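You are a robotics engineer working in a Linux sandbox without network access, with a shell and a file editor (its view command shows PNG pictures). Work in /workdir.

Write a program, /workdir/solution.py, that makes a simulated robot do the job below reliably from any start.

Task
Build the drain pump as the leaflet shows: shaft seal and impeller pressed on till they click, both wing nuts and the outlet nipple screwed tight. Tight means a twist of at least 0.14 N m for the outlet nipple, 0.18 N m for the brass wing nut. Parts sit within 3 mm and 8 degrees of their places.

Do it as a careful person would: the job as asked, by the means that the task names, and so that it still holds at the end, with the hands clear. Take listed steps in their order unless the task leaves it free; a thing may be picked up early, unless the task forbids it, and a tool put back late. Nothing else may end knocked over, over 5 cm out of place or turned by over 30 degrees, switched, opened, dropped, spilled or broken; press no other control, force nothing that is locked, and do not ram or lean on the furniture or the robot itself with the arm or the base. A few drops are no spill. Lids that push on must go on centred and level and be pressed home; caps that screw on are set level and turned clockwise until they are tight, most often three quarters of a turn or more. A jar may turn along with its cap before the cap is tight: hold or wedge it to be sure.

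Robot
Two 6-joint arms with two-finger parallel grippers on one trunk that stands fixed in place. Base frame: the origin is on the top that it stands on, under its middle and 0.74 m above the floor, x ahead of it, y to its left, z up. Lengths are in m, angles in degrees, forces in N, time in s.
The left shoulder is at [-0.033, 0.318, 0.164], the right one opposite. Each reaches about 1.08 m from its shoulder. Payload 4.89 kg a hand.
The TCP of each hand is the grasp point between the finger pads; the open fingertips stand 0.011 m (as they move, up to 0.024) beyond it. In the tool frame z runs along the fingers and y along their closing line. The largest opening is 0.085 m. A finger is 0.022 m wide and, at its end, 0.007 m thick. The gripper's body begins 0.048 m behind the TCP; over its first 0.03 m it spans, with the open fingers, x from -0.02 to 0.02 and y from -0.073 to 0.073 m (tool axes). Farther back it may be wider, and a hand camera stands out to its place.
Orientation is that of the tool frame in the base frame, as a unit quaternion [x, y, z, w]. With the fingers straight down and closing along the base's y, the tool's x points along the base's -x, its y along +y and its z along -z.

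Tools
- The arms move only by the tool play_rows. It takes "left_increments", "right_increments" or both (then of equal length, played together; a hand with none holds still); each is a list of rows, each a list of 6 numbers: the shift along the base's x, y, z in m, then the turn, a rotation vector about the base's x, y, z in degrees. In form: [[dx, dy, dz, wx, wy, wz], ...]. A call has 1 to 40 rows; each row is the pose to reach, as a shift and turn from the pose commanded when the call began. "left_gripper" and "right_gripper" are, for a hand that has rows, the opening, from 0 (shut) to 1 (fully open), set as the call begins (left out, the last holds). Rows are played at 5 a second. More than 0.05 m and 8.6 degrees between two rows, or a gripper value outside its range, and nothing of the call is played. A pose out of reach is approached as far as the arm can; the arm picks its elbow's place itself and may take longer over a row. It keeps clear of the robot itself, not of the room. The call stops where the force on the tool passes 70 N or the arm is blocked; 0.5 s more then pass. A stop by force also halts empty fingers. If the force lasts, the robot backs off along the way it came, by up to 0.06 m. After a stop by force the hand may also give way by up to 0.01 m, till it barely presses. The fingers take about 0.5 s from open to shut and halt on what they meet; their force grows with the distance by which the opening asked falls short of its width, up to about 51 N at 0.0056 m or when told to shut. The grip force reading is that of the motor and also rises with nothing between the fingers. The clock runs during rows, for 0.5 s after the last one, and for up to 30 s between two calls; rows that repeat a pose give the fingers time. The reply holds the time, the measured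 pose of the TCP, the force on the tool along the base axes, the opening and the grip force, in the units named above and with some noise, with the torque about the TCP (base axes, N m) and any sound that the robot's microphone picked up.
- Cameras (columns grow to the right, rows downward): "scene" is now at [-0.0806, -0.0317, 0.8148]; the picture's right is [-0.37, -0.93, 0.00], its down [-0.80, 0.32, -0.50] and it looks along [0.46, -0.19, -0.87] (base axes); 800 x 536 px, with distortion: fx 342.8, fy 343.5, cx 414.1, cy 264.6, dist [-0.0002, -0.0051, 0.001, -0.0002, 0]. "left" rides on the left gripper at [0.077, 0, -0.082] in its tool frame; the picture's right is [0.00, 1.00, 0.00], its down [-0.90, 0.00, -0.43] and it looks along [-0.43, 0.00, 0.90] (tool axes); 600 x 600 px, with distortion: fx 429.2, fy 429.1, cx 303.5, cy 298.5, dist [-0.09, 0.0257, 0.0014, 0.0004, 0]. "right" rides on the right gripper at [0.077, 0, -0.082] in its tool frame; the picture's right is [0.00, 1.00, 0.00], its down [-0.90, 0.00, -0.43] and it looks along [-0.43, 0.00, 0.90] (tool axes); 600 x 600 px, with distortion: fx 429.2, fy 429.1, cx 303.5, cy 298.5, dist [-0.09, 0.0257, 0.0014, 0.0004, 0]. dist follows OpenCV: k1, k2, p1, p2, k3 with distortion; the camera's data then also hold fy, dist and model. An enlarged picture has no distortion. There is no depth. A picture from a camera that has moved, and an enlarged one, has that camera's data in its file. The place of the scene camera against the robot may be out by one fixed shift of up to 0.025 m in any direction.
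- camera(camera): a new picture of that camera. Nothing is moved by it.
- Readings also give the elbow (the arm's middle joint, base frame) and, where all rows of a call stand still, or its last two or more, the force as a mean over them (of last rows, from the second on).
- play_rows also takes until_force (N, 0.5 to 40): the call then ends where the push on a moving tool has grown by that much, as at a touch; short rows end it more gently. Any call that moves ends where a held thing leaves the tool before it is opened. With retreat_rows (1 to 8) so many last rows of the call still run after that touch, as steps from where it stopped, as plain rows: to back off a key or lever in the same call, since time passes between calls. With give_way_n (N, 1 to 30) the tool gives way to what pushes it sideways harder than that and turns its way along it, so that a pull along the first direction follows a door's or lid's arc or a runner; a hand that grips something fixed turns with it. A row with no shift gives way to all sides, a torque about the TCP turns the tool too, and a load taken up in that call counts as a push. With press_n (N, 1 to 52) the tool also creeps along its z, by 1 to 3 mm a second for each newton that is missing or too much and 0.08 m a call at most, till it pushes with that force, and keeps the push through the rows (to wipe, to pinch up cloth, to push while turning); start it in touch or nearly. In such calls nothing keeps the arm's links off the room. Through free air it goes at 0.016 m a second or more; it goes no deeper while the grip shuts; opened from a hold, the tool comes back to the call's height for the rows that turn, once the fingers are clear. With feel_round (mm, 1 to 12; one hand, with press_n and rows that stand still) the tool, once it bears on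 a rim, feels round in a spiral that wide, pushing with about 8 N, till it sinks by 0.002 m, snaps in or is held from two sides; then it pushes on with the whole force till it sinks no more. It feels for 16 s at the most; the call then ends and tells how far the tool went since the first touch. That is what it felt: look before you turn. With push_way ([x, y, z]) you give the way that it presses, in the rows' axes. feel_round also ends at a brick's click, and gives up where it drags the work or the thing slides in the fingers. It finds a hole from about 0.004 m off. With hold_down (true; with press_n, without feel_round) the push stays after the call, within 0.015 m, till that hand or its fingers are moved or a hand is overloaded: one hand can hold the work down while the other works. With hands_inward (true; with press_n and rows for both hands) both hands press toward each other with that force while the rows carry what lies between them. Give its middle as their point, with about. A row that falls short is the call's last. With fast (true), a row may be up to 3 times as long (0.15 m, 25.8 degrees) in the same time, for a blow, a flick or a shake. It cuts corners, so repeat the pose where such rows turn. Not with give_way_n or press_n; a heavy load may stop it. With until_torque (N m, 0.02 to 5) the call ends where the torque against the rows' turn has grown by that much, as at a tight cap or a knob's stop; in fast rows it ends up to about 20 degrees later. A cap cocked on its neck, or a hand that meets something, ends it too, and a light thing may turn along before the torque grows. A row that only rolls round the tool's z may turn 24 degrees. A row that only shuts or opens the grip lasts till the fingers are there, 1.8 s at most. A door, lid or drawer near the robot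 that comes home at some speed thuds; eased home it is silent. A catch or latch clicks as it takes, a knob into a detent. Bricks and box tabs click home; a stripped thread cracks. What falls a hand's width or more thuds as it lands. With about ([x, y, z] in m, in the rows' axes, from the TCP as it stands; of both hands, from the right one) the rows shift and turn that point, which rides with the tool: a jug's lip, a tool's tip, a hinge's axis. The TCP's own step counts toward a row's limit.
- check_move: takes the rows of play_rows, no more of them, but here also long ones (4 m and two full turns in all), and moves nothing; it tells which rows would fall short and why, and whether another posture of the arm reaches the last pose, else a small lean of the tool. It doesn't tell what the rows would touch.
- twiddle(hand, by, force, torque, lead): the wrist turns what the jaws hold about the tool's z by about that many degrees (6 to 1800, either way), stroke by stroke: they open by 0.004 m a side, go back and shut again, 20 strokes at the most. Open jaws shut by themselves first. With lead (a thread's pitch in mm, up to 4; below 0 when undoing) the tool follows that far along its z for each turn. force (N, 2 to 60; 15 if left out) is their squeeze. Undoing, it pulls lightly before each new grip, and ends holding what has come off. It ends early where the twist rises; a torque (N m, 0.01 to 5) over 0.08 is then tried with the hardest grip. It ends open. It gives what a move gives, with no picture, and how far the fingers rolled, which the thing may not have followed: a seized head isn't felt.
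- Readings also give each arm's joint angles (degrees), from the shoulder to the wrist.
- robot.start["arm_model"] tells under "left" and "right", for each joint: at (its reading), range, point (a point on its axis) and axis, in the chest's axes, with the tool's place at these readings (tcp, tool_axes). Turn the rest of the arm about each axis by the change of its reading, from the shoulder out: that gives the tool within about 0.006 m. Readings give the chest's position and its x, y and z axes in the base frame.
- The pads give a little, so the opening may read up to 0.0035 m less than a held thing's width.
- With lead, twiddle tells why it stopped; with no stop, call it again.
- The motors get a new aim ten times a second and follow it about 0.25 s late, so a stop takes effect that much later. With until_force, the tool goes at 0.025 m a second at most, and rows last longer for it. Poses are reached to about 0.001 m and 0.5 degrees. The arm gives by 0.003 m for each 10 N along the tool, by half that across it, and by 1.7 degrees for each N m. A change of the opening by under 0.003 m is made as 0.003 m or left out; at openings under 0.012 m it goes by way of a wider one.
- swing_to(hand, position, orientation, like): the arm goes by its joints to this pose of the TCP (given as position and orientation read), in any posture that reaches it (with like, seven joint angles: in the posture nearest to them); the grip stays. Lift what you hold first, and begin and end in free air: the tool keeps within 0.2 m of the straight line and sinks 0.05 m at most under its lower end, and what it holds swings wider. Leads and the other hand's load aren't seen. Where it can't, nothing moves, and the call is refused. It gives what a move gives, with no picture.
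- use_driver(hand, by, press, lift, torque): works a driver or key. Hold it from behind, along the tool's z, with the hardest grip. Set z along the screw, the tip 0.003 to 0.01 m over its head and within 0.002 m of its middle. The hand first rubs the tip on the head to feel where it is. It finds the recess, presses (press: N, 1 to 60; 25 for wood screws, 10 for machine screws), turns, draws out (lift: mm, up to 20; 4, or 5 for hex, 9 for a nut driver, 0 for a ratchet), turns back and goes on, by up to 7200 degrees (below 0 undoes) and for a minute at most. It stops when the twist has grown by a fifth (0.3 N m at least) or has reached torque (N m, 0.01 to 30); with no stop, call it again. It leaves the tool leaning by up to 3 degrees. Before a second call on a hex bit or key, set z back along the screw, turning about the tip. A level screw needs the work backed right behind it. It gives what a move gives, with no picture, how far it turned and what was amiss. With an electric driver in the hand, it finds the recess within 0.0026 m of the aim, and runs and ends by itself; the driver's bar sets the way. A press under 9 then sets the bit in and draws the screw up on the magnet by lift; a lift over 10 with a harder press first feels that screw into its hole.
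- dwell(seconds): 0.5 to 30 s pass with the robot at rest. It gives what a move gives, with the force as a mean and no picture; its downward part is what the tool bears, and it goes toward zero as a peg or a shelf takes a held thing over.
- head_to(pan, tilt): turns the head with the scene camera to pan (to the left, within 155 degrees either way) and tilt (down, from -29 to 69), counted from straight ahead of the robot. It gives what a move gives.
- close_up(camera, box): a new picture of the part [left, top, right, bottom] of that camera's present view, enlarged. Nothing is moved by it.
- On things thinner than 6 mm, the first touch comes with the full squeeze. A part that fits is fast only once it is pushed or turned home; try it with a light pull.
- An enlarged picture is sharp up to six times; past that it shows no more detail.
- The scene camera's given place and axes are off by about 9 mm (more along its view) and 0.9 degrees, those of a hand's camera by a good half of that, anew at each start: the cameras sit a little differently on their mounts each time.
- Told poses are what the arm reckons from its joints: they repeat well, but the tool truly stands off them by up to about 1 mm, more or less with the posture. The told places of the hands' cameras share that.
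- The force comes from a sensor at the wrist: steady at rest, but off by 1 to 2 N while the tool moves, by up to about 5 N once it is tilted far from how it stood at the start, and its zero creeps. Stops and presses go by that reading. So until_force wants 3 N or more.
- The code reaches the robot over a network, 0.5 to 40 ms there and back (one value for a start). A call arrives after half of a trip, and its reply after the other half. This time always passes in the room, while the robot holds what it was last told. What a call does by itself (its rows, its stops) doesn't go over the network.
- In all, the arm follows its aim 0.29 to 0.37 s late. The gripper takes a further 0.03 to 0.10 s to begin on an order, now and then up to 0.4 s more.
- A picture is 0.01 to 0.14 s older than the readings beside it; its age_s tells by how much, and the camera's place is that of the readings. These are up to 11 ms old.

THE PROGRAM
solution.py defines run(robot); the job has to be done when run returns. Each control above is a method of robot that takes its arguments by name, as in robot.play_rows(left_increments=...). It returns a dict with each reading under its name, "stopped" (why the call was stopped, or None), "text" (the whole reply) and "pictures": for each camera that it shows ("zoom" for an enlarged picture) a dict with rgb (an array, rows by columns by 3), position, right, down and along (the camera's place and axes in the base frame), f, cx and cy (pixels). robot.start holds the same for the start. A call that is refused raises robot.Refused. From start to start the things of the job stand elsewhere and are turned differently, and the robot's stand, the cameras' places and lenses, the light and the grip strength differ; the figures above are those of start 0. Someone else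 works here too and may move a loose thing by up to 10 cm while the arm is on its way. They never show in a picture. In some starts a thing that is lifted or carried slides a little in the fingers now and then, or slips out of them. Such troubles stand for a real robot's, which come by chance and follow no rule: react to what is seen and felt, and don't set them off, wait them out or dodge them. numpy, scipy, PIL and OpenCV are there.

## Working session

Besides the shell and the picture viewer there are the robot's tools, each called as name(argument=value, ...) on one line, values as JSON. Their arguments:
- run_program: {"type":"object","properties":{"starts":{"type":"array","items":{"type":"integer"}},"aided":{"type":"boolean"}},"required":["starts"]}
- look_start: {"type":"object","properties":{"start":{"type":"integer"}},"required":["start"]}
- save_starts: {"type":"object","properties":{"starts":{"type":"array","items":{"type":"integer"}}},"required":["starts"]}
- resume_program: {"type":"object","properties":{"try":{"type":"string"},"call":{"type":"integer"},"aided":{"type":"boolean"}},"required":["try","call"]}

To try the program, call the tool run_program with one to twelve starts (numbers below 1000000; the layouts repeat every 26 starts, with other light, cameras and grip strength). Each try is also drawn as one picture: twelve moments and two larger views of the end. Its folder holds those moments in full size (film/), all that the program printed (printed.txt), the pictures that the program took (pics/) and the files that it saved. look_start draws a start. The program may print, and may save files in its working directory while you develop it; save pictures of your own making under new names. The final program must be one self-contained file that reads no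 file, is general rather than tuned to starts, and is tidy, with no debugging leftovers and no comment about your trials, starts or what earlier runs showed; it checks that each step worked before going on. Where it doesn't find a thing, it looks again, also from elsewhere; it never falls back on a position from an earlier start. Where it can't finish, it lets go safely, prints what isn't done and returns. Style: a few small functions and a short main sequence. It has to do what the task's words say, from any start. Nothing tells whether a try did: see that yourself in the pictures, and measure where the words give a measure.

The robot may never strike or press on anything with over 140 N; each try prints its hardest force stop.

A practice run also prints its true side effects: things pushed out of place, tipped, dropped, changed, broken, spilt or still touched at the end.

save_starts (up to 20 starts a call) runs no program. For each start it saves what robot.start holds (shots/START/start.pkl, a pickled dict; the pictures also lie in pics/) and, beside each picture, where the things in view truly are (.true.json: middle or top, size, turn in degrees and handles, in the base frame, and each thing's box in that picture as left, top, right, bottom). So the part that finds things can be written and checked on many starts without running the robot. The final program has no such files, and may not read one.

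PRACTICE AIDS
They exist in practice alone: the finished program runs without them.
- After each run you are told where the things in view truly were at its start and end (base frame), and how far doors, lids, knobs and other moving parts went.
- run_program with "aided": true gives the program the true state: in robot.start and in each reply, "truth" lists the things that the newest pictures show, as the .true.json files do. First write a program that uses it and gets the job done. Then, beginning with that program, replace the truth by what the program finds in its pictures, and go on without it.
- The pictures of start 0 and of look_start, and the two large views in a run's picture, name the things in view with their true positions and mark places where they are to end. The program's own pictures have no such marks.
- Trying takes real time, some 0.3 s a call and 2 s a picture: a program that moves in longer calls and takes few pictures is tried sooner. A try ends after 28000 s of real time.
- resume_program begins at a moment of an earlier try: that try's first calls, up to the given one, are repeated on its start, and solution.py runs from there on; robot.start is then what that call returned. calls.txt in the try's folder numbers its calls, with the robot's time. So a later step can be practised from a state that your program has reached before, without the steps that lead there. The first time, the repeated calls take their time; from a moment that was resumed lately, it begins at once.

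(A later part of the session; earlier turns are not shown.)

```bash
cd /workdir && cat src/d_kin.py src/e_arm.py src/f_plan.py
```

```text
# ---------------------------------------------------------------- the arms' geometry

UPPER, FORE, OFFSET, WRIST, FLANGE = 0.425, 0.392, 0.134, 0.1, 0.242
LIMITS = np.array([[-168, 168], [-92, 109], [12, 162], [-63, 270], [-167, 167], [-173, 173]])
OUTMOST = {'left': -30, 'right': -75}
HANDED = {'left': -1.0, 'right': 1.0}
SHOULDER = {'left': np.array([0.06, 0.42, 0.164]), 'right': np.array([0.06, -0.42, 0.164])}
FEET = np.array([(0, 0), SHOULDER['left'][:2], SHOULDER['right'][:2]])
CAMERA = np.array([0.077, 0, -0.082])
SIGHT = np.array([-0.43, 0, 0.903])
OPEN = 0.085
NOTHING = np.zeros((0, 4))
MAST = np.vstack([np.linspace((0, 0, 0.1, 0.02), (-0.17, 0, 0.78, 0.02), 30),
                  np.linspace((-0.095, 0, 0.11, 0.022), (0.045, 0, 0.11, 0.022), 8),
                  np.linspace((0, 0, 0, 0.052), (0, 0, 0.08, 0.04), 4)])
FIRST_SHOULDER, FIRST_UPPER, FIRST_ELBOW, FIRST_WRIST, FIRST_CAMERA, FIRST_PAD, FIRST_LOAD = 6, 10, 22, 38, 52, 58, 64


def links(hand, joints):
    """For rows of joint angles: the directions and joints of the arm, and the tool's pose."""
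    q, s = np.radians(np.atleast_2d(joints)).T[:, :, None], HANDED[hand]
    out = np.c_[np.cos(q[0]), s * np.sin(q[0]), 0 * q[0]]
    side, pitch = s * np.cross(UP, out), q[1] + q[2] - q[3]
    upper, fore, link, ahead = (np.sin(a) * out + np.cos(a) * UP
                                for a in (q[1], q[1] + q[2], pitch + np.pi / 2, pitch + np.pi))
    z = np.cos(q[4]) * side + np.sin(q[4]) * ahead
    x = np.cos(q[5]) * link + s * np.sin(q[5]) * np.cross(z, link)
    elbow = SHOULDER[hand] + UPPER * upper
    wrist = elbow + FORE * fore
    tool = np.tile(np.eye(4), (len(z), 1, 1))
    tool[:, :3] = np.stack([-x, -np.cross(z, x), z, wrist + OFFSET * side + WRIST * link + FLANGE * z], 2)
    return side, upper, link, elbow, wrist, tool


def joints_for(hand, tools):
    """The joint angles, elbow up and ahead, for tool poses; NaN where there are none."""
    tools, s = np.reshape(tools, (-1, 4, 4)), HANDED[hand]
    x, z = tools[:, :3, 0], tools[:, :3, 2]
    centre = tools[:, :3, 3] - FLANGE * z - SHOULDER[hand]
    with np.errstate(invalid='ignore'):
        turn = np.arctan2(centre[:, 1], centre[:, 0]) - s * np.arcsin(OFFSET / norm(centre[:, :2], axis=1))
        out = np.c_[np.cos(turn), np.sin(turn), 0 * turn]
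        bend = np.arccos(dot(z, s * np.cross(UP, out)))
        pitch = np.arctan2(-dot(z, out), -z[:, 2])
        link = np.cos(pitch)[:, None] * out - np.sin(pitch)[:, None] * UP
        ahead, above = dot(centre - WRIST * link, out), (centre - WRIST * link)[:, 2]
        elbow = np.arccos((ahead ** 2 + above ** 2 - UPPER ** 2 - FORE ** 2) / (2 * UPPER * FORE))
    shoulder = np.arctan2(ahead, above) - np.arctan2(FORE * np.sin(elbow), UPPER + FORE * np.cos(elbow))
    roll = np.arctan2(-s * dot(x, np.cross(z, link)), -dot(x, link))
    joints = np.degrees(np.c_[s * turn, shoulder, elbow, shoulder + elbow - pitch, bend, roll])
    joints[:, 0] = (joints[:, 0] + 180) % 360 - 180
    joints[~((joints > LIMITS[:, 0]) & (joints < LIMITS[:, 1])).all(1) | (dot(centre, out) < 0.12)] = np.nan
    return joints


def posture(turn, roll, radius, height):
    """Joint angles that hold the fingers straight down at this distance from the arm's foot."""
    joints = joints_for('right', frame((SHOULDER['right'][0] + radius, SHOULDER['right'][1], height)) @ DOWN)[0]
    return np.r_[turn, joints[1:5], roll]


def body(hand, joints, width=OPEN, load=NOTHING):
    """The arm as a chain of balls (x, y, z, radius) for rows of joint angles, and its load (balls in tool axes)."""
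    side, _, link, elbow, wrist, tool = links(hand, joints)
    base, flange = SHOULDER[hand] + 0 * side, wrist + OFFSET * side + WRIST * link
    limbs = ((base - 0.155 * UP, base - 0.155 * UP, 0.064, 1), (base - 0.1 * UP, base + 0.02 * UP, 0.06, 5),
             (base + 0.068 * side, base + 0.158 * side, 0.06, 4), (base + 0.138 * side, elbow + 0.138 * side, 0.05, 12),
             (elbow + 0.03 * side, elbow + 0.15 * side, 0.06, 4), (elbow, wrist, 0.04, 12),
             (wrist - 0.013 * side, wrist + 0.127 * side, 0.056, 4), (flange - 0.14 * link, flange, 0.04, 5),
             (flange, flange + 0.14 * tool[:, :3, 2], 0.044, 5))
    half, tip = width / 2, fingertips(width)
    finger = ((0, 0.044 + 0.22 * width, -0.058, 0.018), (0, half + 0.014, -0.035, 0.018), (0, half + 0.004, tip - 0.024, 0.013),
              (-0.006, half + 0.003, tip - 0.006, 0.006), (0.006, half + 0.003, tip - 0.006, 0.006))
    gripper = np.vstack([(0.055, 0, -0.11, 0.022), (0.082, 0, -0.097, 0.02),
                         *((x, s * y, z, r) for x, y, z, r in finger for s in SIDES), load])
    centres = [np.linspace(a, b, count, axis=1) for a, b, _, count in limbs]
    centres = np.hstack(centres + [gripper[:, :3] @ tool[:, :3, :3].transpose(0, 2, 1) + tool[:, None, :3, 3]])
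    radii = np.concatenate([[r] * count for _, _, r, count in limbs] + [gripper[:, 3]])
    return np.dstack([centres, radii + 0 * centres[..., 0]])
# ---------------------------------------------------------------- driving an arm

class Arm:
    def __init__(self, robot, hand):
        self.robot, self.hand, self.reply = robot, hand, robot.start
        self.mount, self.calibrated, self.clicks = np.zeros(6), False, 0
        self.held, self.hold, self.asked = None, None, OPEN
        self.outmost, self.missed = min(self.joints[0], OUTMOST[hand]), []

    def reading(self, name):
        return np.array(self.reply[f'{self.hand}_{name}'])

    @property
    def pose(self):
        return frame(self.reading('position'), Rotation.from_quat(self.reading('orientation')).as_rotvec(degrees=True))

    @property
    def joints(self):
        return np.delete(self.reading('joint angles'), 2)

    @property
    def width(self):
        return float(self.reading('width'))

    @property
    def holding(self):
        """Whether the held thing still keeps the fingers apart."""
        return self.held is not None and self.width > self.asked + 0.8 * MM

    @property
    def load(self):
        return NOTHING if self.held is None else self.held.at(self.hold).balls

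    @property
    def balls(self):
        return body(self.hand, self.joints, self.width, self.load)[0]

    def play(self, rows, width=None, **options):
        """Plays rows; tells why they were stopped, if they were."""
        options[f'{self.hand}_increments'], carried = np.asarray(rows, float).tolist(), self.holding
        if width is not None:
            self.asked = float(np.clip(width, 0, OPEN))
            options[f'{self.hand}_gripper'] = self.asked / OPEN
        self.reply = self.robot.play_rows(**options)
        self.clicks += bool(re.search('heard:.*(snap|click)', self.reply['text']))
        if carried:
            self.held.pose = self.pose @ self.hold
        return self.reply['stopped']

    def grip(self, width):
        self.play(np.zeros((3, 6)), width)

    def shift(self, row, step=0.02, **options):
        """Goes straight by a shift and turn, in rows of the given length."""
        count = min(int(max(norm(row[:3]) / step, norm(row[3:]) / 7)) + 1, 39)
        return self.play(np.minimum(np.arange(1, count + 2) / count, 1)[:, None] * row, **options)

    def lift(self, height, step=0.02, **options):
        return self.shift(np.array([0, 0, height, 0, 0, 0]), step, **options)

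    def line(self, goal, step=0.02, **options):
        return self.shift(difference(self.pose, goal), step, **options)

    def follow(self, path, width=None):
        """Goes through rows of joint angles that lie close together."""
        tools = links(self.hand, path)[-1]
        steps = np.array([difference(a, b) for a, b in zip(tools, tools[1:])])
        stride = 0.022 if self.held else 0.038
        effort = np.r_[0, np.cumsum(np.max([norm(steps[:, :3], axis=1) / stride, norm(steps[:, 3:], axis=1) / 7,
                                            abs(np.diff(path, axis=0))[:, :3].max(1) / 5], 0))]
        marks = np.linspace(0, effort[-1], int(effort[-1]) + 2)[1:]
        rows = links(self.hand, np.transpose([np.interp([*marks, marks[-1]], effort, angles) for angles in path.T]))[-1]
        for chunk in np.array_split(rows, len(rows) // 24 + 1):
            if self.play(difference(self.pose, chunk), width) or not alike(self.pose, chunk[-1], 0.01, 5):
                reached = norm(difference(self.pose, rows) / (0.038, 0.038, 0.038, 7, 7, 7), axis=1).argmin()
                self.missed.append(rows[-1])
                self.line(rows[reached])
                self.play(difference(self.pose, rows[reached::-1][:4]))
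                raise Trouble(f'the {self.hand} arm was held up on its way')

    def expect(self, goal):
        """Checks that the tool got to a pose, and notes it if not."""
        if not alike(self.pose, goal, 0.004, 3):
            self.missed.append(goal)
            raise Trouble(f'the {self.hand} hand did not get where it should')

    def zoom(self, point=None, radius=None):
        """A picture from the hand's camera, enlarged to a radius round a point if one is given."""
        box = np.array([0, 0, 600, 600])
        if point is not None:
            offset = carry(inv(self.pose), point) - CAMERA
            depth = offset @ SIGHT
            pixel = 300 + 429 * np.array([offset[1], offset @ np.cross(SIGHT, (0, 1, 0))]) / depth
            half = np.clip(429 * radius / depth, 55, 300)
            middle = np.clip(pixel, half, 600 - half)
            box = np.r_[middle - half, middle + half]
        return self.robot.close_up(camera=self.hand, box=[int(b) for b in box])['pictures']['zoom']

# ---------------------------------------------------------------- keeping clear of everything

TRANSIT, SHOULDER_MARGIN, ROOMY, TIGHT = 0.2, 0.028, 0.03, 0.015
DRAWN_IN, MISS_COST = (0.33, 0.42), 6
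CHANCE = np.random.default_rng(0)
HEAD_DOUBT, HAND_DOUBT, CLOSE_DOUBT = 0.05, 0.012, 0.002
GROUND = np.array(list(itertools.product(np.arange(-0.4, 0.9, 0.03), np.arange(-0.9, 0.9, 0.03), [0])))


class Bench:
    """The two arms, the margin that they keep to the robot's own parts, and what is known of the things on the table."""

    def __init__(self, robot):
        self.robot, self.builder, self.helper = robot, Arm(robot, 'right'), Arm(robot, 'left')
        self.things, self.pump, self.screws, self.ground, self.hint = [], None, {}, None, None
        self.loose = {name: kind.count for name, kind in KINDS.items()}
        self.glances, self.margin, self.mistaken, self.dropped = np.zeros(len(GROUND)), ROOMY, [], set()

    def other(self, arm):
        return self.helper if arm is self.builder else self.builder

    def named(self, name):
        return [thing for thing in self.things if thing.name == name]

    def in_front(self, points):
        """Which points lie on the stretch of table that the leaflet faces, where the work is laid out."""
        across, ahead = carry(inv(self.named('leaflet')[0].pose), points).T[:2]
        return (abs(across - 0.05) < 0.58) & (abs(ahead + 0.24) < 0.36) & ((abs(across) > 0.2) | (ahead < -0.05))

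    def look(self, arm, point=None, radius=None):
        balls = np.vstack([MAST, arm.balls[:FIRST_WRIST], self.other(arm).balls])
        return View(arm.zoom(point, radius), arm.mount, balls, arm.pose, arm.width)

    def look_at(self, arm, thing, margin):
        view = self.look(arm, thing.middle, thing.shape.radius + margin)
        view.screens = [other for other in self.things if other is not thing]
        return view

    def supposing(self, thing, *moved):
        """The bench as it would be with a thing taken away, or moved."""
        future = copy.copy(self)
        future.things = [other for other in self.things if other is not thing] + list(moved)
        future.loose = {**self.loose, thing.name: len(future.named(thing.name))}
        return future


def thing_gaps(thing, balls):
    """The gap between each ball and a thing, whose solids count as reaching down to the table."""
    x, y, half_x, half_y, r, _, top = thing.shape.solids.T
    u, v, w = np.moveaxis(carry(inv(thing.pose), balls[..., :3]), -1, 0)[..., None]
    flat = np.hypot(np.maximum(abs(u - x) - half_x, 0), np.maximum(abs(v - y) - half_y, 0)) - r - thing.doubt
    return np.hypot(np.maximum(flat, 0), np.maximum(w - top + 2 * MM, 0)).min(-1) - balls[..., 3]


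def ball_gaps(balls, others):
    """The gap between each ball and the nearest of the others."""
    gaps = cdist(balls.reshape(-1, 4)[:, :3], others[:, :3]) - others[:, 3]
    return gaps.min(1).reshape(balls.shape[:-1]) - balls[..., 3]


def leeway(bench, balls, spare=()):
    """The room that each ball of an arm has beyond its margin to the mast, its own arm, the table and the things.

    The pads and the load may touch the things in spare."""
    index, heights = np.arange(balls.shape[1]), balls[..., 2] - balls[..., 3]
    gaps = ball_gaps(balls, MAST) - np.where(index < FIRST_CAMERA, bench.margin - 0.012, 0.008)
    outer, inner = balls[:, FIRST_WRIST:, None], balls[:, None, :FIRST_ELBOW]
    own = norm(outer[..., :3] - inner[..., :3], axis=3) - outer[..., 3] - inner[..., 3] - bench.margin
    gaps[:, FIRST_WRIST:] = np.minimum(gaps[:, FIRST_WRIST:], own.min(2))
    low = (index >= FIRST_SHOULDER) & ((index < FIRST_PAD) | (index < FIRST_LOAD) & (heights < -MM))
    gaps[low] = np.minimum(gaps, heights)[low]
    margins = np.select([index < FIRST_UPPER, index < FIRST_PAD, index < FIRST_LOAD], [SHOULDER_MARGIN, 0.005, MM], 0.005)
    for thing in bench.things:
        part = slice(FIRST_SHOULDER, FIRST_PAD if thing in spare else None)
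        margin = np.maximum(margins[part], 0.016 * (thing.name == 'leaflet'))
        gaps[:, part] = np.minimum(gaps[:, part], thing_gaps(thing, balls[:, part]) - margin)
    return gaps


def between(start, goal):
    return np.linspace(start, goal, int((abs(goal - start) / (1.5, 1.5, 1.5, 3, 3, 5)).max()) + 2)


def shortest(nodes, free):
    """The shortest way from the first row of joint angles to the second, over others, along free legs; or None."""
    costs, checked = cdist(*[nodes * (1, 1, 1, 0.5, 0.5, 0.5)] * 2, 'chebyshev') + 5, set()
    for _ in range(300):
        lengths, before = dijkstra(costs, indices=1, return_predecessors=True)
        if np.isinf(lengths[0]):
            break
        legs = [(0, before[0])]
        while legs[-1][1] != 1:
            legs.append((legs[-1][1], before[legs[-1][1]]))
        for i, j in sorted(set(legs) - checked):
            if not free(between(nodes[i], nodes[j])).all():
                costs[i, j] = costs[j, i] = np.inf
                break
            checked.add((i, j))
        else:
            return np.vstack([between(nodes[i], nodes[j]) for i, j in legs])
    return None


def clearance(bench, arm, joints, width):
    """For rows of joint angles: the leeway of each ball, also to the other arm, and the wrist's to the arm's foot."""
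    balls = body(arm.hand, joints, width, arm.load)
    gaps = np.minimum(leeway(bench, balls), ball_gaps(balls, bench.other(arm).balls) - ROOMY)
    side, _, link, _, wrist, _ = links(arm.hand, joints)
    ahead = HANDED[arm.hand] * dot(wrist + WRIST * link - SHOULDER[arm.hand], np.cross(side, UP))
    return np.c_[gaps, ahead - 0.125]


def route(bench, arm, start, goal, width):
    """Rows of joint angles from a start to a goal, at transit height or above (with a load, little above), all clear."""
    def room(joints, ceiling):
        heights = links(arm.hand, joints)[-1][:, 2, 3]
        return np.c_[clearance(bench, arm, joints, width), heights - TRANSIT + 0.01, ceiling - heights]

    ends = links(arm.hand, [start, goal])[-1]
    raised = joints_for(arm.hand, [rise(up) @ end for end in ends for up in (0.07, 0.15, 0.23)])
    sideways = joints_for(arm.hand, [frame(shift) @ tool for tool in links(arm.hand, np.linspace(start, goal, 5)[1:-1])[-1]
                                     for shift in rim(4, 0)[::2, :3] * 0.015])
    places = (0.27, 0.3), (0.3, 0.42), (0.38, 0.25), (0.45, 0.42), (0.55, 0.3), (0.65, 0.42), (0.28, 0.21), (0.5, 0.21)
    upright_ones = [posture(turn, roll, *place) for turn in (start[0], goal[0]) for roll in (start[5], goal[5])
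                    for place in places]
    tiers = [(0, 0.02, 0.29), (12, 0.015, 0.29), (0, 0.02, 9), (12, 0.015, 9), (12, 0.005, 9), (30, 0, 9)]
    for count, spare, ceiling in tiers[0 if arm.held else 2:]:
        at_ends = room([start, goal], ceiling).min(0)
        least = np.minimum(at_ends - 4 * MM, spare).clip(np.minimum(at_ends, 0)) - MM
        scattered = np.repeat([start, goal], count, 0) + CHANCE.normal(0, (12, 15, 15, 20, 15, 25), (2 * count, 6))
        nodes = np.vstack([start, goal, raised, upright_ones, sideways[:2 * count], np.clip(scattered, *LIMITS.T)])
        path = shortest(nodes[(room(nodes, ceiling) > least).all(1)], lambda joints: room(joints, ceiling) > least)
        if path is not None:
            return path
    arm.missed.append(ends[1])
    raise Trouble(f'the {arm.hand} arm has no free way')


def kept_low(bench, arm, path):
    """A loaded arm's path, let down along the fingers as far as there is room, also over things not yet found."""
    tools, depths, free = links(arm.hand, path)[-1], np.zeros(len(path)), np.ones(len(path), bool)
    unfound = [KINDS[name].shape.height for name, count in bench.loose.items() if len(bench.named(name)) < count]
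    lowest = np.min(tools[:, 2, :3] @ arm.load[:, :3].T, 1) + tools[:, 2, 3]
    least = np.minimum(clearance(bench, arm, path, arm.width) - 4 * MM, 0.01)
    for level in np.arange(0.018 + max([0.007, *unfound]), lowest.max(), 0.012)[::-1]:
        deeper = np.maximum(lowest - level, 0) / -tools[:, 2, 2]
        joints = joints_for(arm.hand, tools @ [rise(depth) for depth in deeper])
        free &= (clearance(bench, arm, joints, arm.width) > least).all(1)
        depths[free] = deeper[free]
    index = np.arange(len(path))
    depths = (depths + 0.014 * np.maximum(abs(index - index[:, None]) - 1, 0)).min(1)
    joints = joints_for(arm.hand, tools @ [rise(depth) for depth in depths])
    return np.where(np.isnan(joints), path, joints)


def backed(pose, height=TRANSIT):
    """A tool pose drawn back along the fingers till it is at least so high."""
    return pose @ rise(max(height - pose[2, 3], 0) / pose[2, 2])


def go_straight(arm, goal, width=None):
    if (width or not alike(arm.pose, goal, 2 * MM, 1)) and arm.line(goal, 0.025, width=width):
        raise Trouble(f'the {arm.hand} hand met something')


def travel(bench, arm, goal, width=None):
    """Takes the tool to a pose: back along the fingers, across, and in along the fingers."""
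    step = difference(arm.pose, goal)
    if norm(step[:2]) < 0.02 and norm(step[3:]) < 20 and not abs(joints_for(arm.hand, goal)[0, 5] - arm.joints[5]) > 30:
        go_straight(arm, goal, width)
        return arm.expect(goal)
    start, end = joints_for(arm.hand, [backed(arm.pose), backed(goal)])
    if not arm.held or np.isnan(start).any():
        go_straight(arm, backed(arm.pose))
        start = arm.joints
    path = route(bench, arm, start, end, width or arm.width)
    path = kept_low(bench, arm, path) if arm.held else path
    first, last = links(arm.hand, path[[0, -1]])[-1]
    if arm.held:
        go_straight(arm, first)
    way_in = joints_for(arm.hand, [displaced(last, part * difference(last, goal)) for part in np.linspace(0, 1, 21)])
    arm.follow(np.vstack([path, way_in]), width)
    arm.expect(goal)


def turn_range(bench, arm):
    """How far an arm may turn on its foot. Its shoulder, which sweeps low, keeps off the tall things; the builder's
    stands still till the motor is located, and the helper turns outward only where it stays over the work's table."""
    now = arm.joints[0]
    if arm is bench.builder and bench.loose['motor'] > sum(thing.doubt < HEAD_DOUBT for thing in bench.named('motor')):
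        return now - 2, now + 2
    turns = now + np.arange(-330, 331, 2)
    balls = body(arm.hand, posture(0, 0, *DRAWN_IN) + np.outer(turns, np.eye(6)[0]))
    blocked = abs(turns) > LIMITS[0, 1]
    if arm is bench.helper:
        blocked |= (abs(turns - 20) > 110) | (turns < arm.outmost) & ~bench.in_front(balls[:, FIRST_UPPER - 1, :3])
    for thing in bench.named('motor') + bench.named('leaflet'):
        gaps = thing_gaps(thing, balls[:, FIRST_SHOULDER:FIRST_UPPER]).min(1)
        blocked |= gaps < min(SHOULDER_MARGIN, gaps[len(turns) // 2])
    return turns[blocked & (turns < now)].max() + 2, turns[blocked & (turns > now)].min() - 2


def sweep(arm, joints):
    """The balls of an arm on its direct way to some joint angles."""
    return body(arm.hand, np.linspace(arm.joints, joints, 12))


def waiting_places(bench, arm):
    """Joint angles at which an arm may wait, with their costs: as it stands, or drawn in and turned aside."""
    now, (low, high), others = arm.joints[0], turn_range(bench, arm), bench.other(arm).balls
    turns = np.unique(np.clip(np.r_[now, -150:151:15], low, high))
    joints = np.array([posture(turn, 0, *DRAWN_IN) for turn in turns])
    balls = body(arm.hand, joints, arm.width, arm.load)
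    clear = leeway(bench, balls)[:, FIRST_UPPER + 2:].min(1) > 0
    clear &= ball_gaps(balls, others).min(1) > ROOMY
    cut_off = [ball_gaps(sweep(arm, place), others).min() < TIGHT for place in joints]
    missed = sum(alike(pose, links(arm.hand, joints)[-1], 0.05, 20) for pose in arm.missed)
    costs = 0.3 + abs(turns - now) / 300 + 0.8 * np.array(cut_off) + 3 * missed
    places = [(0.0, arm.joints), *zip(costs[clear], joints[clear])]
    return [(cost + max(arm.outmost - place[0], 0) / 40, place) for cost, place in places]


class Plan(NamedTuple):
    cost: float
    arm: Arm
    poses: np.ndarray
    wait: np.ndarray


def choose(bench, arm, options, costs=0, width=OPEN, load=NOTHING, spare=()):
    """The cheapest option (a row of tool poses) that an arm can take, with the other arm's waiting place; or None."""
    options, other = np.array(options), bench.other(arm)
    joints = joints_for(arm.hand, options).reshape(len(options), -1, 6)
    costs = costs + (abs(joints[:, 0] - arm.joints) / (200, 200, 200, 400, 400, 400)).max(1) + 0 * joints.sum((1, 2))
    costs += MISS_COST * sum(alike(pose, options[:, -1], 0.1, 20) for pose in arm.missed)
    low, high = turn_range(bench, arm)
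    costs[((joints[..., 0] < low) | (joints[..., 0] > high)).any(1)] = np.nan
    order, places = np.argsort(costs)[:np.isfinite(costs).sum()], None
    for batch in (order[k:k + 36] for k in range(0, len(order), 36)):
        balls = body(arm.hand, joints[batch].reshape(-1, 6), width, load)
        room = leeway(bench, balls, spare).reshape(len(batch), -1).min(1)
        if room.max() < 0:
            continue
        batch, balls, room = batch[room >= 0], balls.reshape(len(batch), -1, 4)[room >= 0], room[room >= 0]
        places, plans = places or waiting_places(bench, other), []
        for cost, wait in places:
            there = body(other.hand, wait, other.width, other.load)[0]
            inner, outer = (ball_gaps(balls, part).min(1) - bench.margin for part in np.split(there, [FIRST_UPPER + 4]))
            tight = np.interp(np.minimum(room, inner), (0, 0.015, 0.06), (1.2, 0.3, 0)) + 8 * np.maximum(0.15 - outer, 0)
            totals = np.where(np.minimum(inner, outer) > 0, costs[batch] + cost + tight, np.inf)
            index = batch[totals.argmin()]
            in_the_way = ball_gaps(sweep(arm, joints[index, 0]), there).min() < TIGHT
            plans.append(Plan(totals.min() + 0.8 * in_the_way, arm, options[index], wait))
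        best = min(plans, key=lambda plan: plan.cost)
        if np.isfinite(best.cost):
            return best
    return None


def wait_at(bench, arm, joints):
    if abs(joints - arm.joints).max() > 1:
        travel(bench, arm, links(arm.hand, joints)[-1][0])


def make_way(bench, plan):
    """Sends the other arm to the plan's waiting place; if it cannot get by, the plan's own arm steps aside first."""
    arm, other = plan.arm, bench.other(plan.arm)
    try:
        wait_at(bench, other, plan.wait)
    except Trouble:
        passing = sweep(other, plan.wait).reshape(-1, 4)
        _, aside = min(waiting_places(bench, arm),
                       key=lambda place: place[0] - 100 * min(ball_gaps(body(arm.hand, place[1]), passing).min(), 0.06))
        wait_at(bench, arm, aside)
        wait_at(bench, other, plan.wait)


def wake(arm):
    """Lifts a hand over everything, and unfolds an arm that stands bent over backward."""
    if arm.lift(0.39 - arm.pose[2, 3]):
        raise Trouble(f'the {arm.hand} hand could not rise')
    if not abs(joints_for(arm.hand, arm.pose)[0] - arm.joints).max() < 5:
        joints = posture(arm.joints[0], arm.joints[5], 0.25, 0.42)
        pose = links(arm.hand, joints)[-1][0]
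        arm.reply = arm.robot.swing_to(hand=arm.hand, position=pose[:3, 3].tolist(), like=np.insert(joints, 2, 0).tolist(),
                                       orientation=Rotation.from_matrix(pose[:3, :3]).as_quat().tolist())
```

```bash
cd /workdir && cat src/g_find.py src/h_hand.py
```

```text
# ---------------------------------------------------------------- finding the things

def enter(bench, found):
    """Notes a thing that was seen, unless it is known better already."""
    known = [thing for thing in bench.named(found.name) if thing is not bench.pump or found.kind is thing.kind]
    near = min(known, key=lambda thing: apart(thing.pose, found.pose), default=None)
    if near and apart(near.pose, found.pose) < 0.025 + 1.5 * abs(near.doubt - found.doubt):
        better = (found.doubt, -found.score) < (near.doubt, -near.score)
    elif len(known) < bench.loose[found.name]:
        return bench.things.append(found)
    else:
        near = min(known, key=lambda thing: thing.score, default=None)
        better = near and found.score > near.score and found.doubt <= near.doubt
    if better:
        near.pose, near.doubt, near.score = found.pose, found.doubt, found.score


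def plausible(bench, view, thing):
    """Whether a sighting lies where the work is, inside no other thing, and is not one that has proved wrong."""
    spot = np.r_[thing.pose[:2, 3], 0.01 * (thing.name in bench.dropped), 0]
    motors = [Thing(motor.kind, motor.pose) for motor in bench.named('motor') if motor.doubt <= HAND_DOUBT]
    others = view.screens + (motors if thing.name in GRIPS and thing.name != 'motor' else [])
    inside = thing.name not in ('ring', 'ball') and any(thing_gaps(other, spot) <= 0 for other in others)
    wrong = any(other.name == thing.name and apart(other.pose, thing.pose) < 0.015 for other in bench.mistaken)
    return bench.in_front(spot[:3]) and not inside and not wrong


def notice(bench, view, doubt):
    """Notes all the things that a wide view shows."""
    eye = view.camera[:3, 3]
    shown = view.shows(GROUND) & (norm(GROUND - eye, axis=1) < 1.45 * eye[2]) & bench.in_front(GROUND)
    bench.glances += shown * (1 if doubt < HEAD_DOUBT else 0.2)
    if shown.sum() < 10:
        return
    area = np.array([GROUND[shown].min(0) - 0.03, GROUND[shown].max(0) + 0.03])[:, :2]
    for kind in KINDS.values():
        if kind.name == 'motor' and bench.pump:
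            kind = bench.pump.kind
        if not (kind.circles and bench.loose[kind.name]):
            continue
        for thing in sightings(view, kind, area):
            if plausible(bench, view, thing):
                view.screens.append(thing.at(thing.pose))
                thing.doubt = doubt if norm(thing.pose[:3, 3] - eye) < 1.4 * eye[2] else max(doubt, HEAD_DOUBT / 2)
                enter(bench, thing)


def head_view(bench, box):
    balls = np.vstack([MAST, bench.builder.balls, bench.helper.balls])
    return View(bench.robot.close_up(camera='scene', box=box)['pictures']['zoom'], np.zeros(6), balls)


def look_with_head(bench):
    """Turns the head till it sees the leaflet, and searches the table in front of that."""
    for tilt, pan in itertools.product((69, 55), (-20, 150, 60, -110)):
        bench.robot.head_to(pan=pan, tilt=tilt)
        leaflet = leaflet_in(head_view(bench, [0, 0, 800, 536]))
        if leaflet:
            break
    else:
        raise Trouble('found no leaflet')
    leaflet.doubt = HEAD_DOUBT
    bench.hint = carry(leaflet.pose, np.array([0, -0.3, 0]))
    enter(bench, leaflet)
    for x, y in itertools.product((110, 360), (70, 276)):
        view = head_view(bench, [x, y, x + 330, y + 260])
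        view.screens = [Thing(leaflet.kind, leaflet.pose)]
        notice(bench, view, HEAD_DOUBT)


def look_with_hand(bench, arm):
    """Searches what a hand's camera shows."""
    view = bench.look(arm)
    for known in bench.named('leaflet'):
        leaflet = known.doubt > HAND_DOUBT and len(view.outline(known)[0]) > 60 and leaflet_in(view, known)
        if leaflet:
            known.pose, known.doubt = leaflet.pose, HAND_DOUBT
        view.screens.append(Thing(known.kind, known.pose))
    notice(bench, view, HAND_DOUBT)


def viewpoint(bench, arm, thing, distance, avoid=()):
    """A plan to point a hand's camera at a thing, from another side than the poses in avoid."""
    yaws = [yaw for yaw in range(0, 360, 15)
            if all(norm(difference(pose, spin(yaw) @ DOWN)[3:]) > 65 for pose in avoid)]
    tilts, aim = (0, 15, -15, 30, -28), frame(-CAMERA - SIGHT * distance)
    options = [frame(thing.middle) @ spin(yaw) @ DOWN @ frame(turn=(0, -tilt, 0)) @ aim for yaw in yaws for tilt in tilts]
    sight = np.pad(CAMERA + np.arange(0.05, distance - 0.06, 0.02)[:, None] * SIGHT, ((0, 0), (0, 1)))
    return yaws and choose(bench, arm, [[backed(pose), pose] for pose in options], np.tile(np.abs(tilts), len(yaws)) / 30,
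                           arm.width if arm.held else OPEN, np.vstack([sight, arm.load]), [thing])


def go(bench, plan, pose, width=None):
    make_way(bench, plan)
    travel(bench, plan.arm, pose, None if plan.arm.held else width)


def look_from(bench, thing, distances):
    """Points the hand camera that gets there best at a thing's supposed place; gives its arm, or None."""
    for distance in distances:
        plans = list(filter(None, (viewpoint(bench, arm, thing, distance) for arm in (bench.builder, bench.helper))))
        if plans:
            plan = min(plans, key=lambda plan: plan.cost + (plan.arm is bench.helper))
            with contextlib.suppress(Trouble):
                go(bench, plan, plan.poses[-1], OPEN)
            return plan.arm
    return None


def visit(bench, thing):
    arm = look_from(bench, thing, (0.42, 0.33, 0.5))
    if arm:
        look_with_hand(bench, arm)


def survey(bench, names, looks=30):
    """Looks about, first near the bench's hint, till the parts named are found and have been seen from a hand."""
    for _ in range(looks):
        vague = sorted((t for t in bench.things if t.doubt > HAND_DOUBT), key=lambda t: t.name not in ('motor', 'leaflet'))
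        if vague and bench.named('motor'):
            visit(bench, vague[0])
            if vague[0].doubt > HAND_DOUBT and vague[0].name == 'leaflet':
                vague[0].doubt = HAND_DOUBT
            elif vague[0].doubt > HAND_DOUBT:
                bench.things.remove(vague[0])
        elif any(len(bench.named(name)) < bench.loose[name] for name in names):
            open_ground = bench.in_front(GROUND) & (cdist(GROUND[:, :2], FEET).min(1) > 0.09)
            spot = GROUND[np.where(open_ground, bench.glances + norm(GROUND - bench.hint, axis=1), np.inf).argmin()]
            visit(bench, Thing(KINDS['ball'], frame(spot)))
            bench.glances += 0.5 * (norm(GROUND - spot, axis=1) < 0.07)
        else:
            return


def lose(bench, thing):
    """Forgets where a thing was; the next search begins there."""
    if thing in bench.things:
        bench.things.remove(thing)
    bench.glances[:], bench.hint = 0, thing.pose[:3, 3] * (1, 1, 0)


# ---------------------------------------------------------------- measuring from close by

FINE = (2, 1.5, 1, 0.7, 0.5, 0.4)
RAISED, LEANING = (0.02, 0.02, 0.02, 0, 0, 20), (0.02, 0.02, 0.02, 20, 20, 20)


def fitted(views, thing, reach, turns, freedom=STANDING, reaches=FINE):
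    """A twin of a thing, fitted to the views within reach of its supposed place and scored by the share that matches."""
    view, trials = views[-1], [thing.at(thing.pose), thing.at(thing.pose)]
    slide(view, trials[0], reach, turns, blur=max(round(MM * view.f / norm(thing.middle - view.camera[:3, 3])), 1.5))
    for trial in trials:
        trial.score = fit(views, trial, reaches, freedom)
    return max(trials, key=lambda trial: trial.score)


def accept(thing, twin):
    if twin.score > 0.42:
        thing.pose, thing.doubt = twin.pose, CLOSE_DOUBT
    return twin.score > 0.42


def track(views, thing, reach, turns=(0,), freedom=STANDING):
    """Measures a thing that lies within reach of its supposed place; tells whether it is there."""
    return accept(thing, fitted(views, thing, reach, turns, freedom))


def locate(views, thing, reach, turns=(0,)):
    """Like track, for a loose thing: if it matches badly as standing, it may lie on another one, level or leaning."""
    view = views[-1]
    ray, count = view.camera[:3, 3] - thing.middle, len(view.outline(thing)[0]) + 1

    def guess(height):
        return thing.at(frame(ray / ray[2] * (height - thing.pose[2, 3])) @ upright(thing.pose))

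    trials = [fitted(views, guess(height), reach, turns) for height in {0, thing.kind.floor}]
    if max(trial.score for trial in trials) < 0.68 and thing.name != 'motor':
        for height, (freedom, handicap) in itertools.product((0, 7, 13, 19), ((RAISED, 0.08), (LEANING, 0.16))):
            trial = fitted(views, guess(height * MM), reach, turns, freedom, (5, 4, 3, 2, 2) + FINE)
            trial.score = trial.score * min(len(view.outline(trial)[0]) / count, 1) - handicap
            if -2 * MM < trial.pose[2, 3] < 0.03 and tinted(view, trial):
                trials.append(trial)
    return accept(thing, max(trials, key=lambda trial: trial.score))


def align(views, thing):
    """Finds the views' mount, and the place of the thing that they show; gives the share of edges that then match."""
    points, start, seen = thing.shape.edges[::8, :3], thing.pose, []
    for view in views:
        trial = thing.at(start)
        matches(view, trial, 0.03, (-4, 0, 4))
        seen.append(view.project(carry(trial.pose, points)))

    def misses(x):
        views[0].mount[:], thing.pose = x[:6] * (MM, MM, MM, 0.1, 0.1, 0.1), displaced(start, np.r_[x[6:8] * MM, 0, 0, 0, x[8]])
        return np.r_[np.ravel([view.project(carry(thing.pose, points)) for view in views] - np.array(seen)) / 20, x[:6] / 6]

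    misses(least_squares(misses, np.zeros(9)).x)
    return fit(views, thing, (4, 3, 2, 1.5, 1, 1, 0.7, 0.5, 0.5), STANDING, (0.01, 0.01, 0.01, 1, 1, 1))


def viewpoints(bench, arm, thing):
    """Plans, one at a time, to see a thing from four sides."""
    poses = []
    for distance in (0.26, 0.2, 0.26, 0.2):
        plan = viewpoint(bench, arm, thing, distance, poses) or viewpoint(bench, arm, thing, 0.32, poses)
        if plan:
            poses.append(plan.poses[-1])
            yield plan


def calibrate(bench, arm):
    """Finds how a hand's camera sits on its mount, by looking at one thing from several sides."""
    for thing in (thing for name in ('motor', 'housing', 'board', 'impeller', 'nipple') for thing in bench.named(name)):
        if len(list(viewpoints(bench, arm, thing))) < 3:
            continue
        views, trial = [], thing.at(thing.pose)
        for plan in viewpoints(bench, arm, thing):
            go(bench, plan, plan.poses[-1], OPEN)
            views.append(bench.look_at(arm, thing, 0.025))
        arm.calibrated = len(views) > 2 and align(views, trial) > 0.55
        if arm.calibrated:
            thing.pose, thing.doubt = trial.pose, CLOSE_DOUBT
            return
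        arm.mount[:] = 0
    raise Trouble(f'the {arm.hand} camera could not be set right')


def measure_hold(bench, arm):
    """Measures how the held thing sits in the fingers, where it may have slid or turned; tells whether it is seen."""
    thing, trials = arm.held, []
    views = [bench.look(arm, thing.middle, thing.shape.radius + 0.008)]
    swings = [(0, 0)] + [pair for angle in (7, -7, 14, -14, 21, -21) for pair in ((0, angle), (angle, 0))]
    pads = rise(fingertips(arm.width) - 6 * MM)
    for (tilt, turn), drop in itertools.product(swings, (0, 3, 7, 11)):
        trial = thing.at(rise(-drop * MM) @ arm.pose @ pads @ frame(turn=(0, tilt, 0)) @ inv(pads) @ arm.hold @ spin(turn))
        trial.score = fit(views, trial, (3,) * bool(trials) + FINE, (0.0015, 0.0007, 0.003, 2, 5, 4), axes=arm.pose[:3, :3])
        trials.append(trial)
        if trial.score > 0.72:
            break
    best = max(trials, key=lambda trial: trial.score)
    if best.score > 0.5 and lean(best.pose) < 1.5:
        best.pose = upright(best.pose)
        fit(views, best, FINE[-3:], (0.001, 0.001, 0.001, 0, 0, 2))
    if best.score > 0.5:
        thing.pose, arm.hold = best.pose, inv(arm.pose) @ best.pose
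    return best.score > 0.5


def check_hold(bench, arm, closely=False):
    """Makes sure that the held thing is still there; the limp ring is only felt, the others are measured too."""
    if not arm.holding:
        raise Trouble(f'the {arm.held.name} slipped from the fingers')
    if arm.held.name != 'ring' and not (measure_hold(bench, arm) and lean(DOWN @ arm.hold) < 8) and closely:
        raise Trouble(f'the {arm.held.name} sits askew in the fingers')


# ---------------------------------------------------------------- picking up and setting down

class Grip(NamedTuple):
    """In mm: the fingertips' height over the foot, the width between the pads, the opening on the way in,
    how much less than the width is asked, and how far the TCP is from the axis. turns: where the pads may lie."""
    tips: float
    width: float
    opening: float
    squeeze: float = 99
    aside: float = 0
    turns: tuple = tuple(range(0, 360, 15))


GRIPS = {'motor': Grip(66.5, 46.7, 68, turns=(0, 180)), 'seal': Grip(3.3, 20, 34, squeeze=3.5),
         'impeller': Grip(1, 41.6, 56, turns=tuple(range(30, 360, 60))), 'ring': Grip(1.5, 6.7, 14, aside=25.5),
         'housing': Grip(36, 30.1, 46), 'nut': Grip(2, 14.4, 28, turns=(0, 180, 15, -15, 165, 195)),
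         'ball': Grip(1, 16, 30), 'nipple': Grip(18, 17.8, 32)}
UPRIGHT, TILTS = (0,), (0, 12, -12, 24, -24, 35, -35, 45, -45)


def grasp(grip, turn=0, tilt=0):
    """The tool's pose on a part; tilted, it leans about the closing line with its lower corner kept at height."""
    return (spin(turn) @ frame((0, grip.aside * MM, (grip.tips + 6 * abs(np.sin(np.radians(tilt)))) * MM)) @ DOWN
            @ frame(turn=(0, tilt, 0)) @ frame((5 * MM * np.sign(tilt), 0, -fingertips(grip.width * MM))))


def grasp_plan(bench, arm, thing, tilts, roughly=False):
    """A plan to grasp a thing; roughly, the small things round it are left out till they are seen from close by."""
    grip, ways = GRIPS[thing.name], list(itertools.product(GRIPS[thing.name].turns, tilts))
    grasps = np.array([grasp(grip, turn, tilt) for turn, tilt in ways])
    costs = np.array([abs(tilt) / 20 + (thing.name in ('nut', 'ring') and turn % 180 > 0) for turn, tilt in ways])
    if thing.name == 'ring' and bench.named('board'):
        grasps = spin(heading(bench.named('board')[0].pose) - heading(thing.pose) + 90) @ grasps
    if thing.name == 'housing' and bench.pump and arm is bench.builder:
        costs += np.nan_to_num(abs(joints_for(arm.hand, bench.pump.pose @ rise(0.08) @ grasps)[:, 5]) / 200, nan=9)
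    foot = np.r_[thing.pose[:3, 3], 0]
    spare = [other for other in bench.things if other is thing or other.name == 'board' and thing_gaps(other, foot) < 0.012
             or roughly and other.doubt > CLOSE_DOUBT and other.name != 'leaflet']
    options = [[backed(pose), pose] for pose in thing.pose @ grasps]
    sight = np.pad(np.linspace(CAMERA, (0, 0, 0), 8), ((0, 0), (0, 1)))
    plan = choose(bench, arm, options, costs, grip.opening * MM, sight, spare)
    if plan and plan.cost < MISS_COST:
        return plan
    return choose(bench, arm, options, costs, grip.opening * MM, NOTHING, spare)


def inspect(bench, arm, thing):
    """Measures a thing that a hand's camera is near; gives the view of it, or forgets it if it is not there."""
    view = bench.look_at(arm, thing, 0.025)
    if not locate([view], thing, 0.022, range(0, thing.kind.period or 1, 5)):
        bench.mistaken.append(thing.at(thing.pose))
        lose(bench, thing)
        raise Trouble(f'the {thing.name} was not where it had been seen')
    return view


def look_over(bench, plan, thing):
    """Hovers over a thing and measures it and its neighbours; gives the view of it."""
    go(bench, plan, plan.poses[-1] @ rise(-0.09), GRIPS[thing.name].opening * MM)
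    wide = bench.look(plan.arm)
    for other in bench.things:
        if other.doubt > CLOSE_DOUBT and other.name not in ('leaflet', thing.name) and apart(other.pose, thing.pose) < 0.15:
            track([wide], other, 0.015, (-5, 0, 5))
    return inspect(bench, plan.arm, thing)


def reach_round(arm, thing, goal):
    """Lowers the open fingers round a thing, feeling for anything in their way."""
    last = np.r_[3 * MM * goal[:3, 2], 0, 0, 0]
    if arm.line(goal @ rise(-3 * MM), 0.005, until_force=8) or arm.shift(last):
        raise Trouble(f'the fingers met something at the {thing.name}')
    arm.expect(goal)


def reach_deeper(arm):
    """Draws the finger inside the ring off the rail that it lies on, and goes down as far as there is room; gives how far."""
    arm.shift(np.r_[-5 * MM * arm.pose[:3, 1], 0, 0, 0])
    height = arm.pose[2, 3]
    arm.lift(-7 * MM, 0.0025, until_force=4)
    return height - arm.pose[2, 3]


def take(bench, plan, thing, tilts):
    """Picks a thing up after a look from above and one from just over it."""
    arm, grip = plan.arm, GRIPS[thing.name]
    views = [look_over(bench, plan, thing)]
    plan = grasp_plan(bench, arm, thing, tilts)
    if not plan:
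        raise Trouble(f'there is no room for the fingers round the {thing.name}')
    on_thing = inv(thing.pose) @ plan.poses[-1]
    over = (thing.shape.height + (9 - grip.tips) * MM) / -on_thing[2, 2]
    go(bench, plan, plan.poses[-1] @ rise(-over), grip.opening * MM)
    views.append(bench.look_at(arm, thing, 0.01))
    if not locate(views, thing, 0.004):
        raise Trouble(f'the {thing.name} was not under the hand')
    reach_round(arm, thing, thing.pose @ on_thing)
    if thing.name == 'ring':
        on_thing = rise(-reach_deeper(arm)) @ on_thing
    arm.grip((grip.width - grip.squeeze) * MM)
    if abs(arm.width - grip.width * MM) > 3.5 * MM:
        arm.grip(grip.opening * MM)
        raise Trouble(f'the fingers missed the {thing.name}')
    bench.things.remove(thing)
    bench.loose[thing.name] -= 1
    arm.held, arm.hold = thing, inv(on_thing)
    arm.line(arm.pose @ rise(-0.025), 0.01)
    check_hold(bench, arm)


def release(arm):
    """Opens the fingers and draws them back; gives the thing that they held."""
    thing, arm.held = arm.held, None
    arm.grip(GRIPS[thing.name].opening * MM)
    arm.line(arm.pose @ rise(-0.05), 0.012)
    return thing


def lower(arm, height, force=5):
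    """Lowers the held thing till it bears on something, to 3 mm under a height at most."""
    return arm.lift(height - 3 * MM - arm.held.pose[2, 3], 0.0025, until_force=force)


def free_spots(bench, thing):
    """Poses on the table where a thing has room, first those that are roomy, near and handy for the builder."""
    others = [other for other in bench.things if other is not thing]
    turns = (0, 45, -45, 90) if thing.name == 'motor' else (0,)
    spots = np.array([frame(place) @ spin(heading(thing.pose) + turn) for place in bench.ground for turn in turns])
    edges = np.vstack([np.zeros(3), thing.shape.edges[::6, :3]]) * (1, 1, 0)
    balls = np.pad(edges @ spots[:, :3, :3].transpose(0, 2, 1) + spots[:, None, :3, 3], ((0, 0), (0, 0), (0, 1)))
    room = np.min([ball_gaps(balls, np.c_[FEET, (0, 0, 0), (0.12, 0.11, 0.11)])]
                  + [thing_gaps(other, balls) - 0.03 * (other is bench.pump) for other in others], axis=(0, 2))
    reach = norm(spots[:, :2, 3] - SHOULDER['right'][:2], axis=1)
    costs = (60 * np.maximum(abs(reach - 0.46) - 0.17, 0) + 40 * np.maximum(0.06 - room, 0)
             + 2 * norm(spots[:, :3, 3] - thing.pose[:3, 3], axis=1) + np.tile(np.abs(turns), len(bench.ground)) / 200)
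    return spots[room > 0.008][np.argsort(costs[room > 0.008])]


def landings(bench, arm, thing, hold):
    """Plans to set a thing down on the free spots that an arm reaches, the best first."""
    turns = np.array([spin(turn) for turn in range(0, 360, 180 if thing.name == 'motor' else 30)]) @ inv(hold)
    for spot in free_spots(bench, thing):
        if np.isfinite(joints_for(arm.hand, spot @ turns)).any():
            plan = choose(bench.supposing(thing), arm, [[backed(pose), pose] for pose in rise(0.007) @ spot @ turns], 0,
                          GRIPS[thing.name].opening * MM, thing.at(hold).balls)
            if plan:
                yield plan


def suits(bench, thing):
    """Whether the builder can work on a thing where it stands: grasp a part upright, turn its hand over the motor."""
    if thing.name != 'motor':
        plan = grasp_plan(bench, bench.builder, thing, UPRIGHT, roughly=True)
        return plan is not None and plan.cost < 2 * MISS_COST
    pump = thing.at(thing.pose)
    pump.shape = FINISHED
    places = [thing.pose @ frame((x * MM, y * MM, 0.15)) for x, y in ((0, 0), (-STUD, 0), (STUD, 0), (0, OUTLET))]
    poses = np.array([place @ spin(turn) @ DOWN for place in places for turn in range(0, 360, 30)])
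    rolls = joints_for('right', poses)[:, 5]
    return (norm(thing.pose[:2, 3] - SHOULDER['right'][:2]) > 0.255 and np.isnan(rolls).sum() <= len(places)
            and choose(bench.supposing(thing, pump), bench.builder, [poses[np.isfinite(rolls)]], 0, 0.04, spare=[pump]) is not None)


def landing(bench, arm, thing, hold):
    """The best plan to set a thing down, and whether the builder can then work on it."""
    first = None
    for plan in itertools.islice(landings(bench, arm, thing, hold), 12):
        moved, first = thing.at(on_table(plan.poses[-1] @ hold)), first or plan
        if suits(bench.supposing(thing, moved), moved):
            return plan, True
    return first, False


def set_down(bench, arm):
    """Sets what a hand holds on a free spot of the table."""
    plan, _ = landing(bench, arm, arm.held, arm.hold)
    if not plan:
        raise Trouble(f'there is no free spot for the {arm.held.name}')
    spot = on_table(plan.poses[-1] @ arm.hold)
    go(bench, plan, rise(0.02) @ plan.poses[-1])
    check_hold(bench, arm)
    arm.line(rise(0.012) @ spot @ inv(arm.hold))
    lower(arm, -4 * MM)
    thing = release(arm)
    thing.pose = on_table(thing.pose)
    bench.things.append(thing)
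    bench.loose[thing.name] += 1


def mover(bench, thing, tilts):
    """A plan to grasp a thing for the hand that can then set it down best; or None."""
    choices = []
    for arm in (bench.builder, bench.helper):
        plan = grasp_plan(bench, arm, thing, tilts, roughly=True)
        end, good = landing(bench, arm, thing, inv(plan.poses[-1]) @ thing.pose) if plan else (None, False)
        if end:
            choices.append((plan.cost + (arm is bench.helper) + 4 * (not good), plan))
    return min(choices, key=lambda choice: choice[0])[1] if choices else None


def relocate(bench, thing):
    """Carries a thing to where the builder can work on it, or else nearer to there."""
    tilts = TILTS[:3] if thing.name == 'motor' else TILTS
    for bench.margin in (ROOMY, TIGHT):
        plan = mover(bench, thing, tilts)
        if plan and plan.cost > MISS_COST and bench.margin == ROOMY:
            continue
        if plan and plan.arm.calibrated:
            take(bench, plan, thing, tilts)
            return set_down(bench, plan.arm)
        if plan:
            bench.margin = ROOMY
            return calibrate(bench, plan.arm)
    arm = thing.doubt > CLOSE_DOUBT and look_from(bench, thing, (0.22, 0.3))
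    if not arm:
        lose(bench, thing)
        raise Trouble(f'neither hand can move the {thing.name}')
    inspect(bench, arm, thing)


def make_handy(bench, name):
    """Gives a thing of this name, standing where the builder can work on it."""
    for _ in range(6):
        bench.margin = ROOMY
        survey(bench, [name])
        things = sorted(bench.named(name), key=lambda thing: apart(thing.pose, bench.builder.pose))
        if not things:
            bench.mistaken.clear()
            raise Trouble(f'found no {name}')
        handy = next((thing for thing in things if suits(bench, thing)), None)
        if not handy:
            relocate(bench, things[0])
        elif bench.builder.calibrated:
            return handy
        else:
            calibrate(bench, bench.builder)
    raise Trouble(f'the {name} could not be brought within reach')


def fetch(bench, name):
    """Gets a part upright into the builder's hand."""
    part = make_handy(bench, name)
    take(bench, grasp_plan(bench, bench.builder, part, UPRIGHT, roughly=True), part, UPRIGHT)
```

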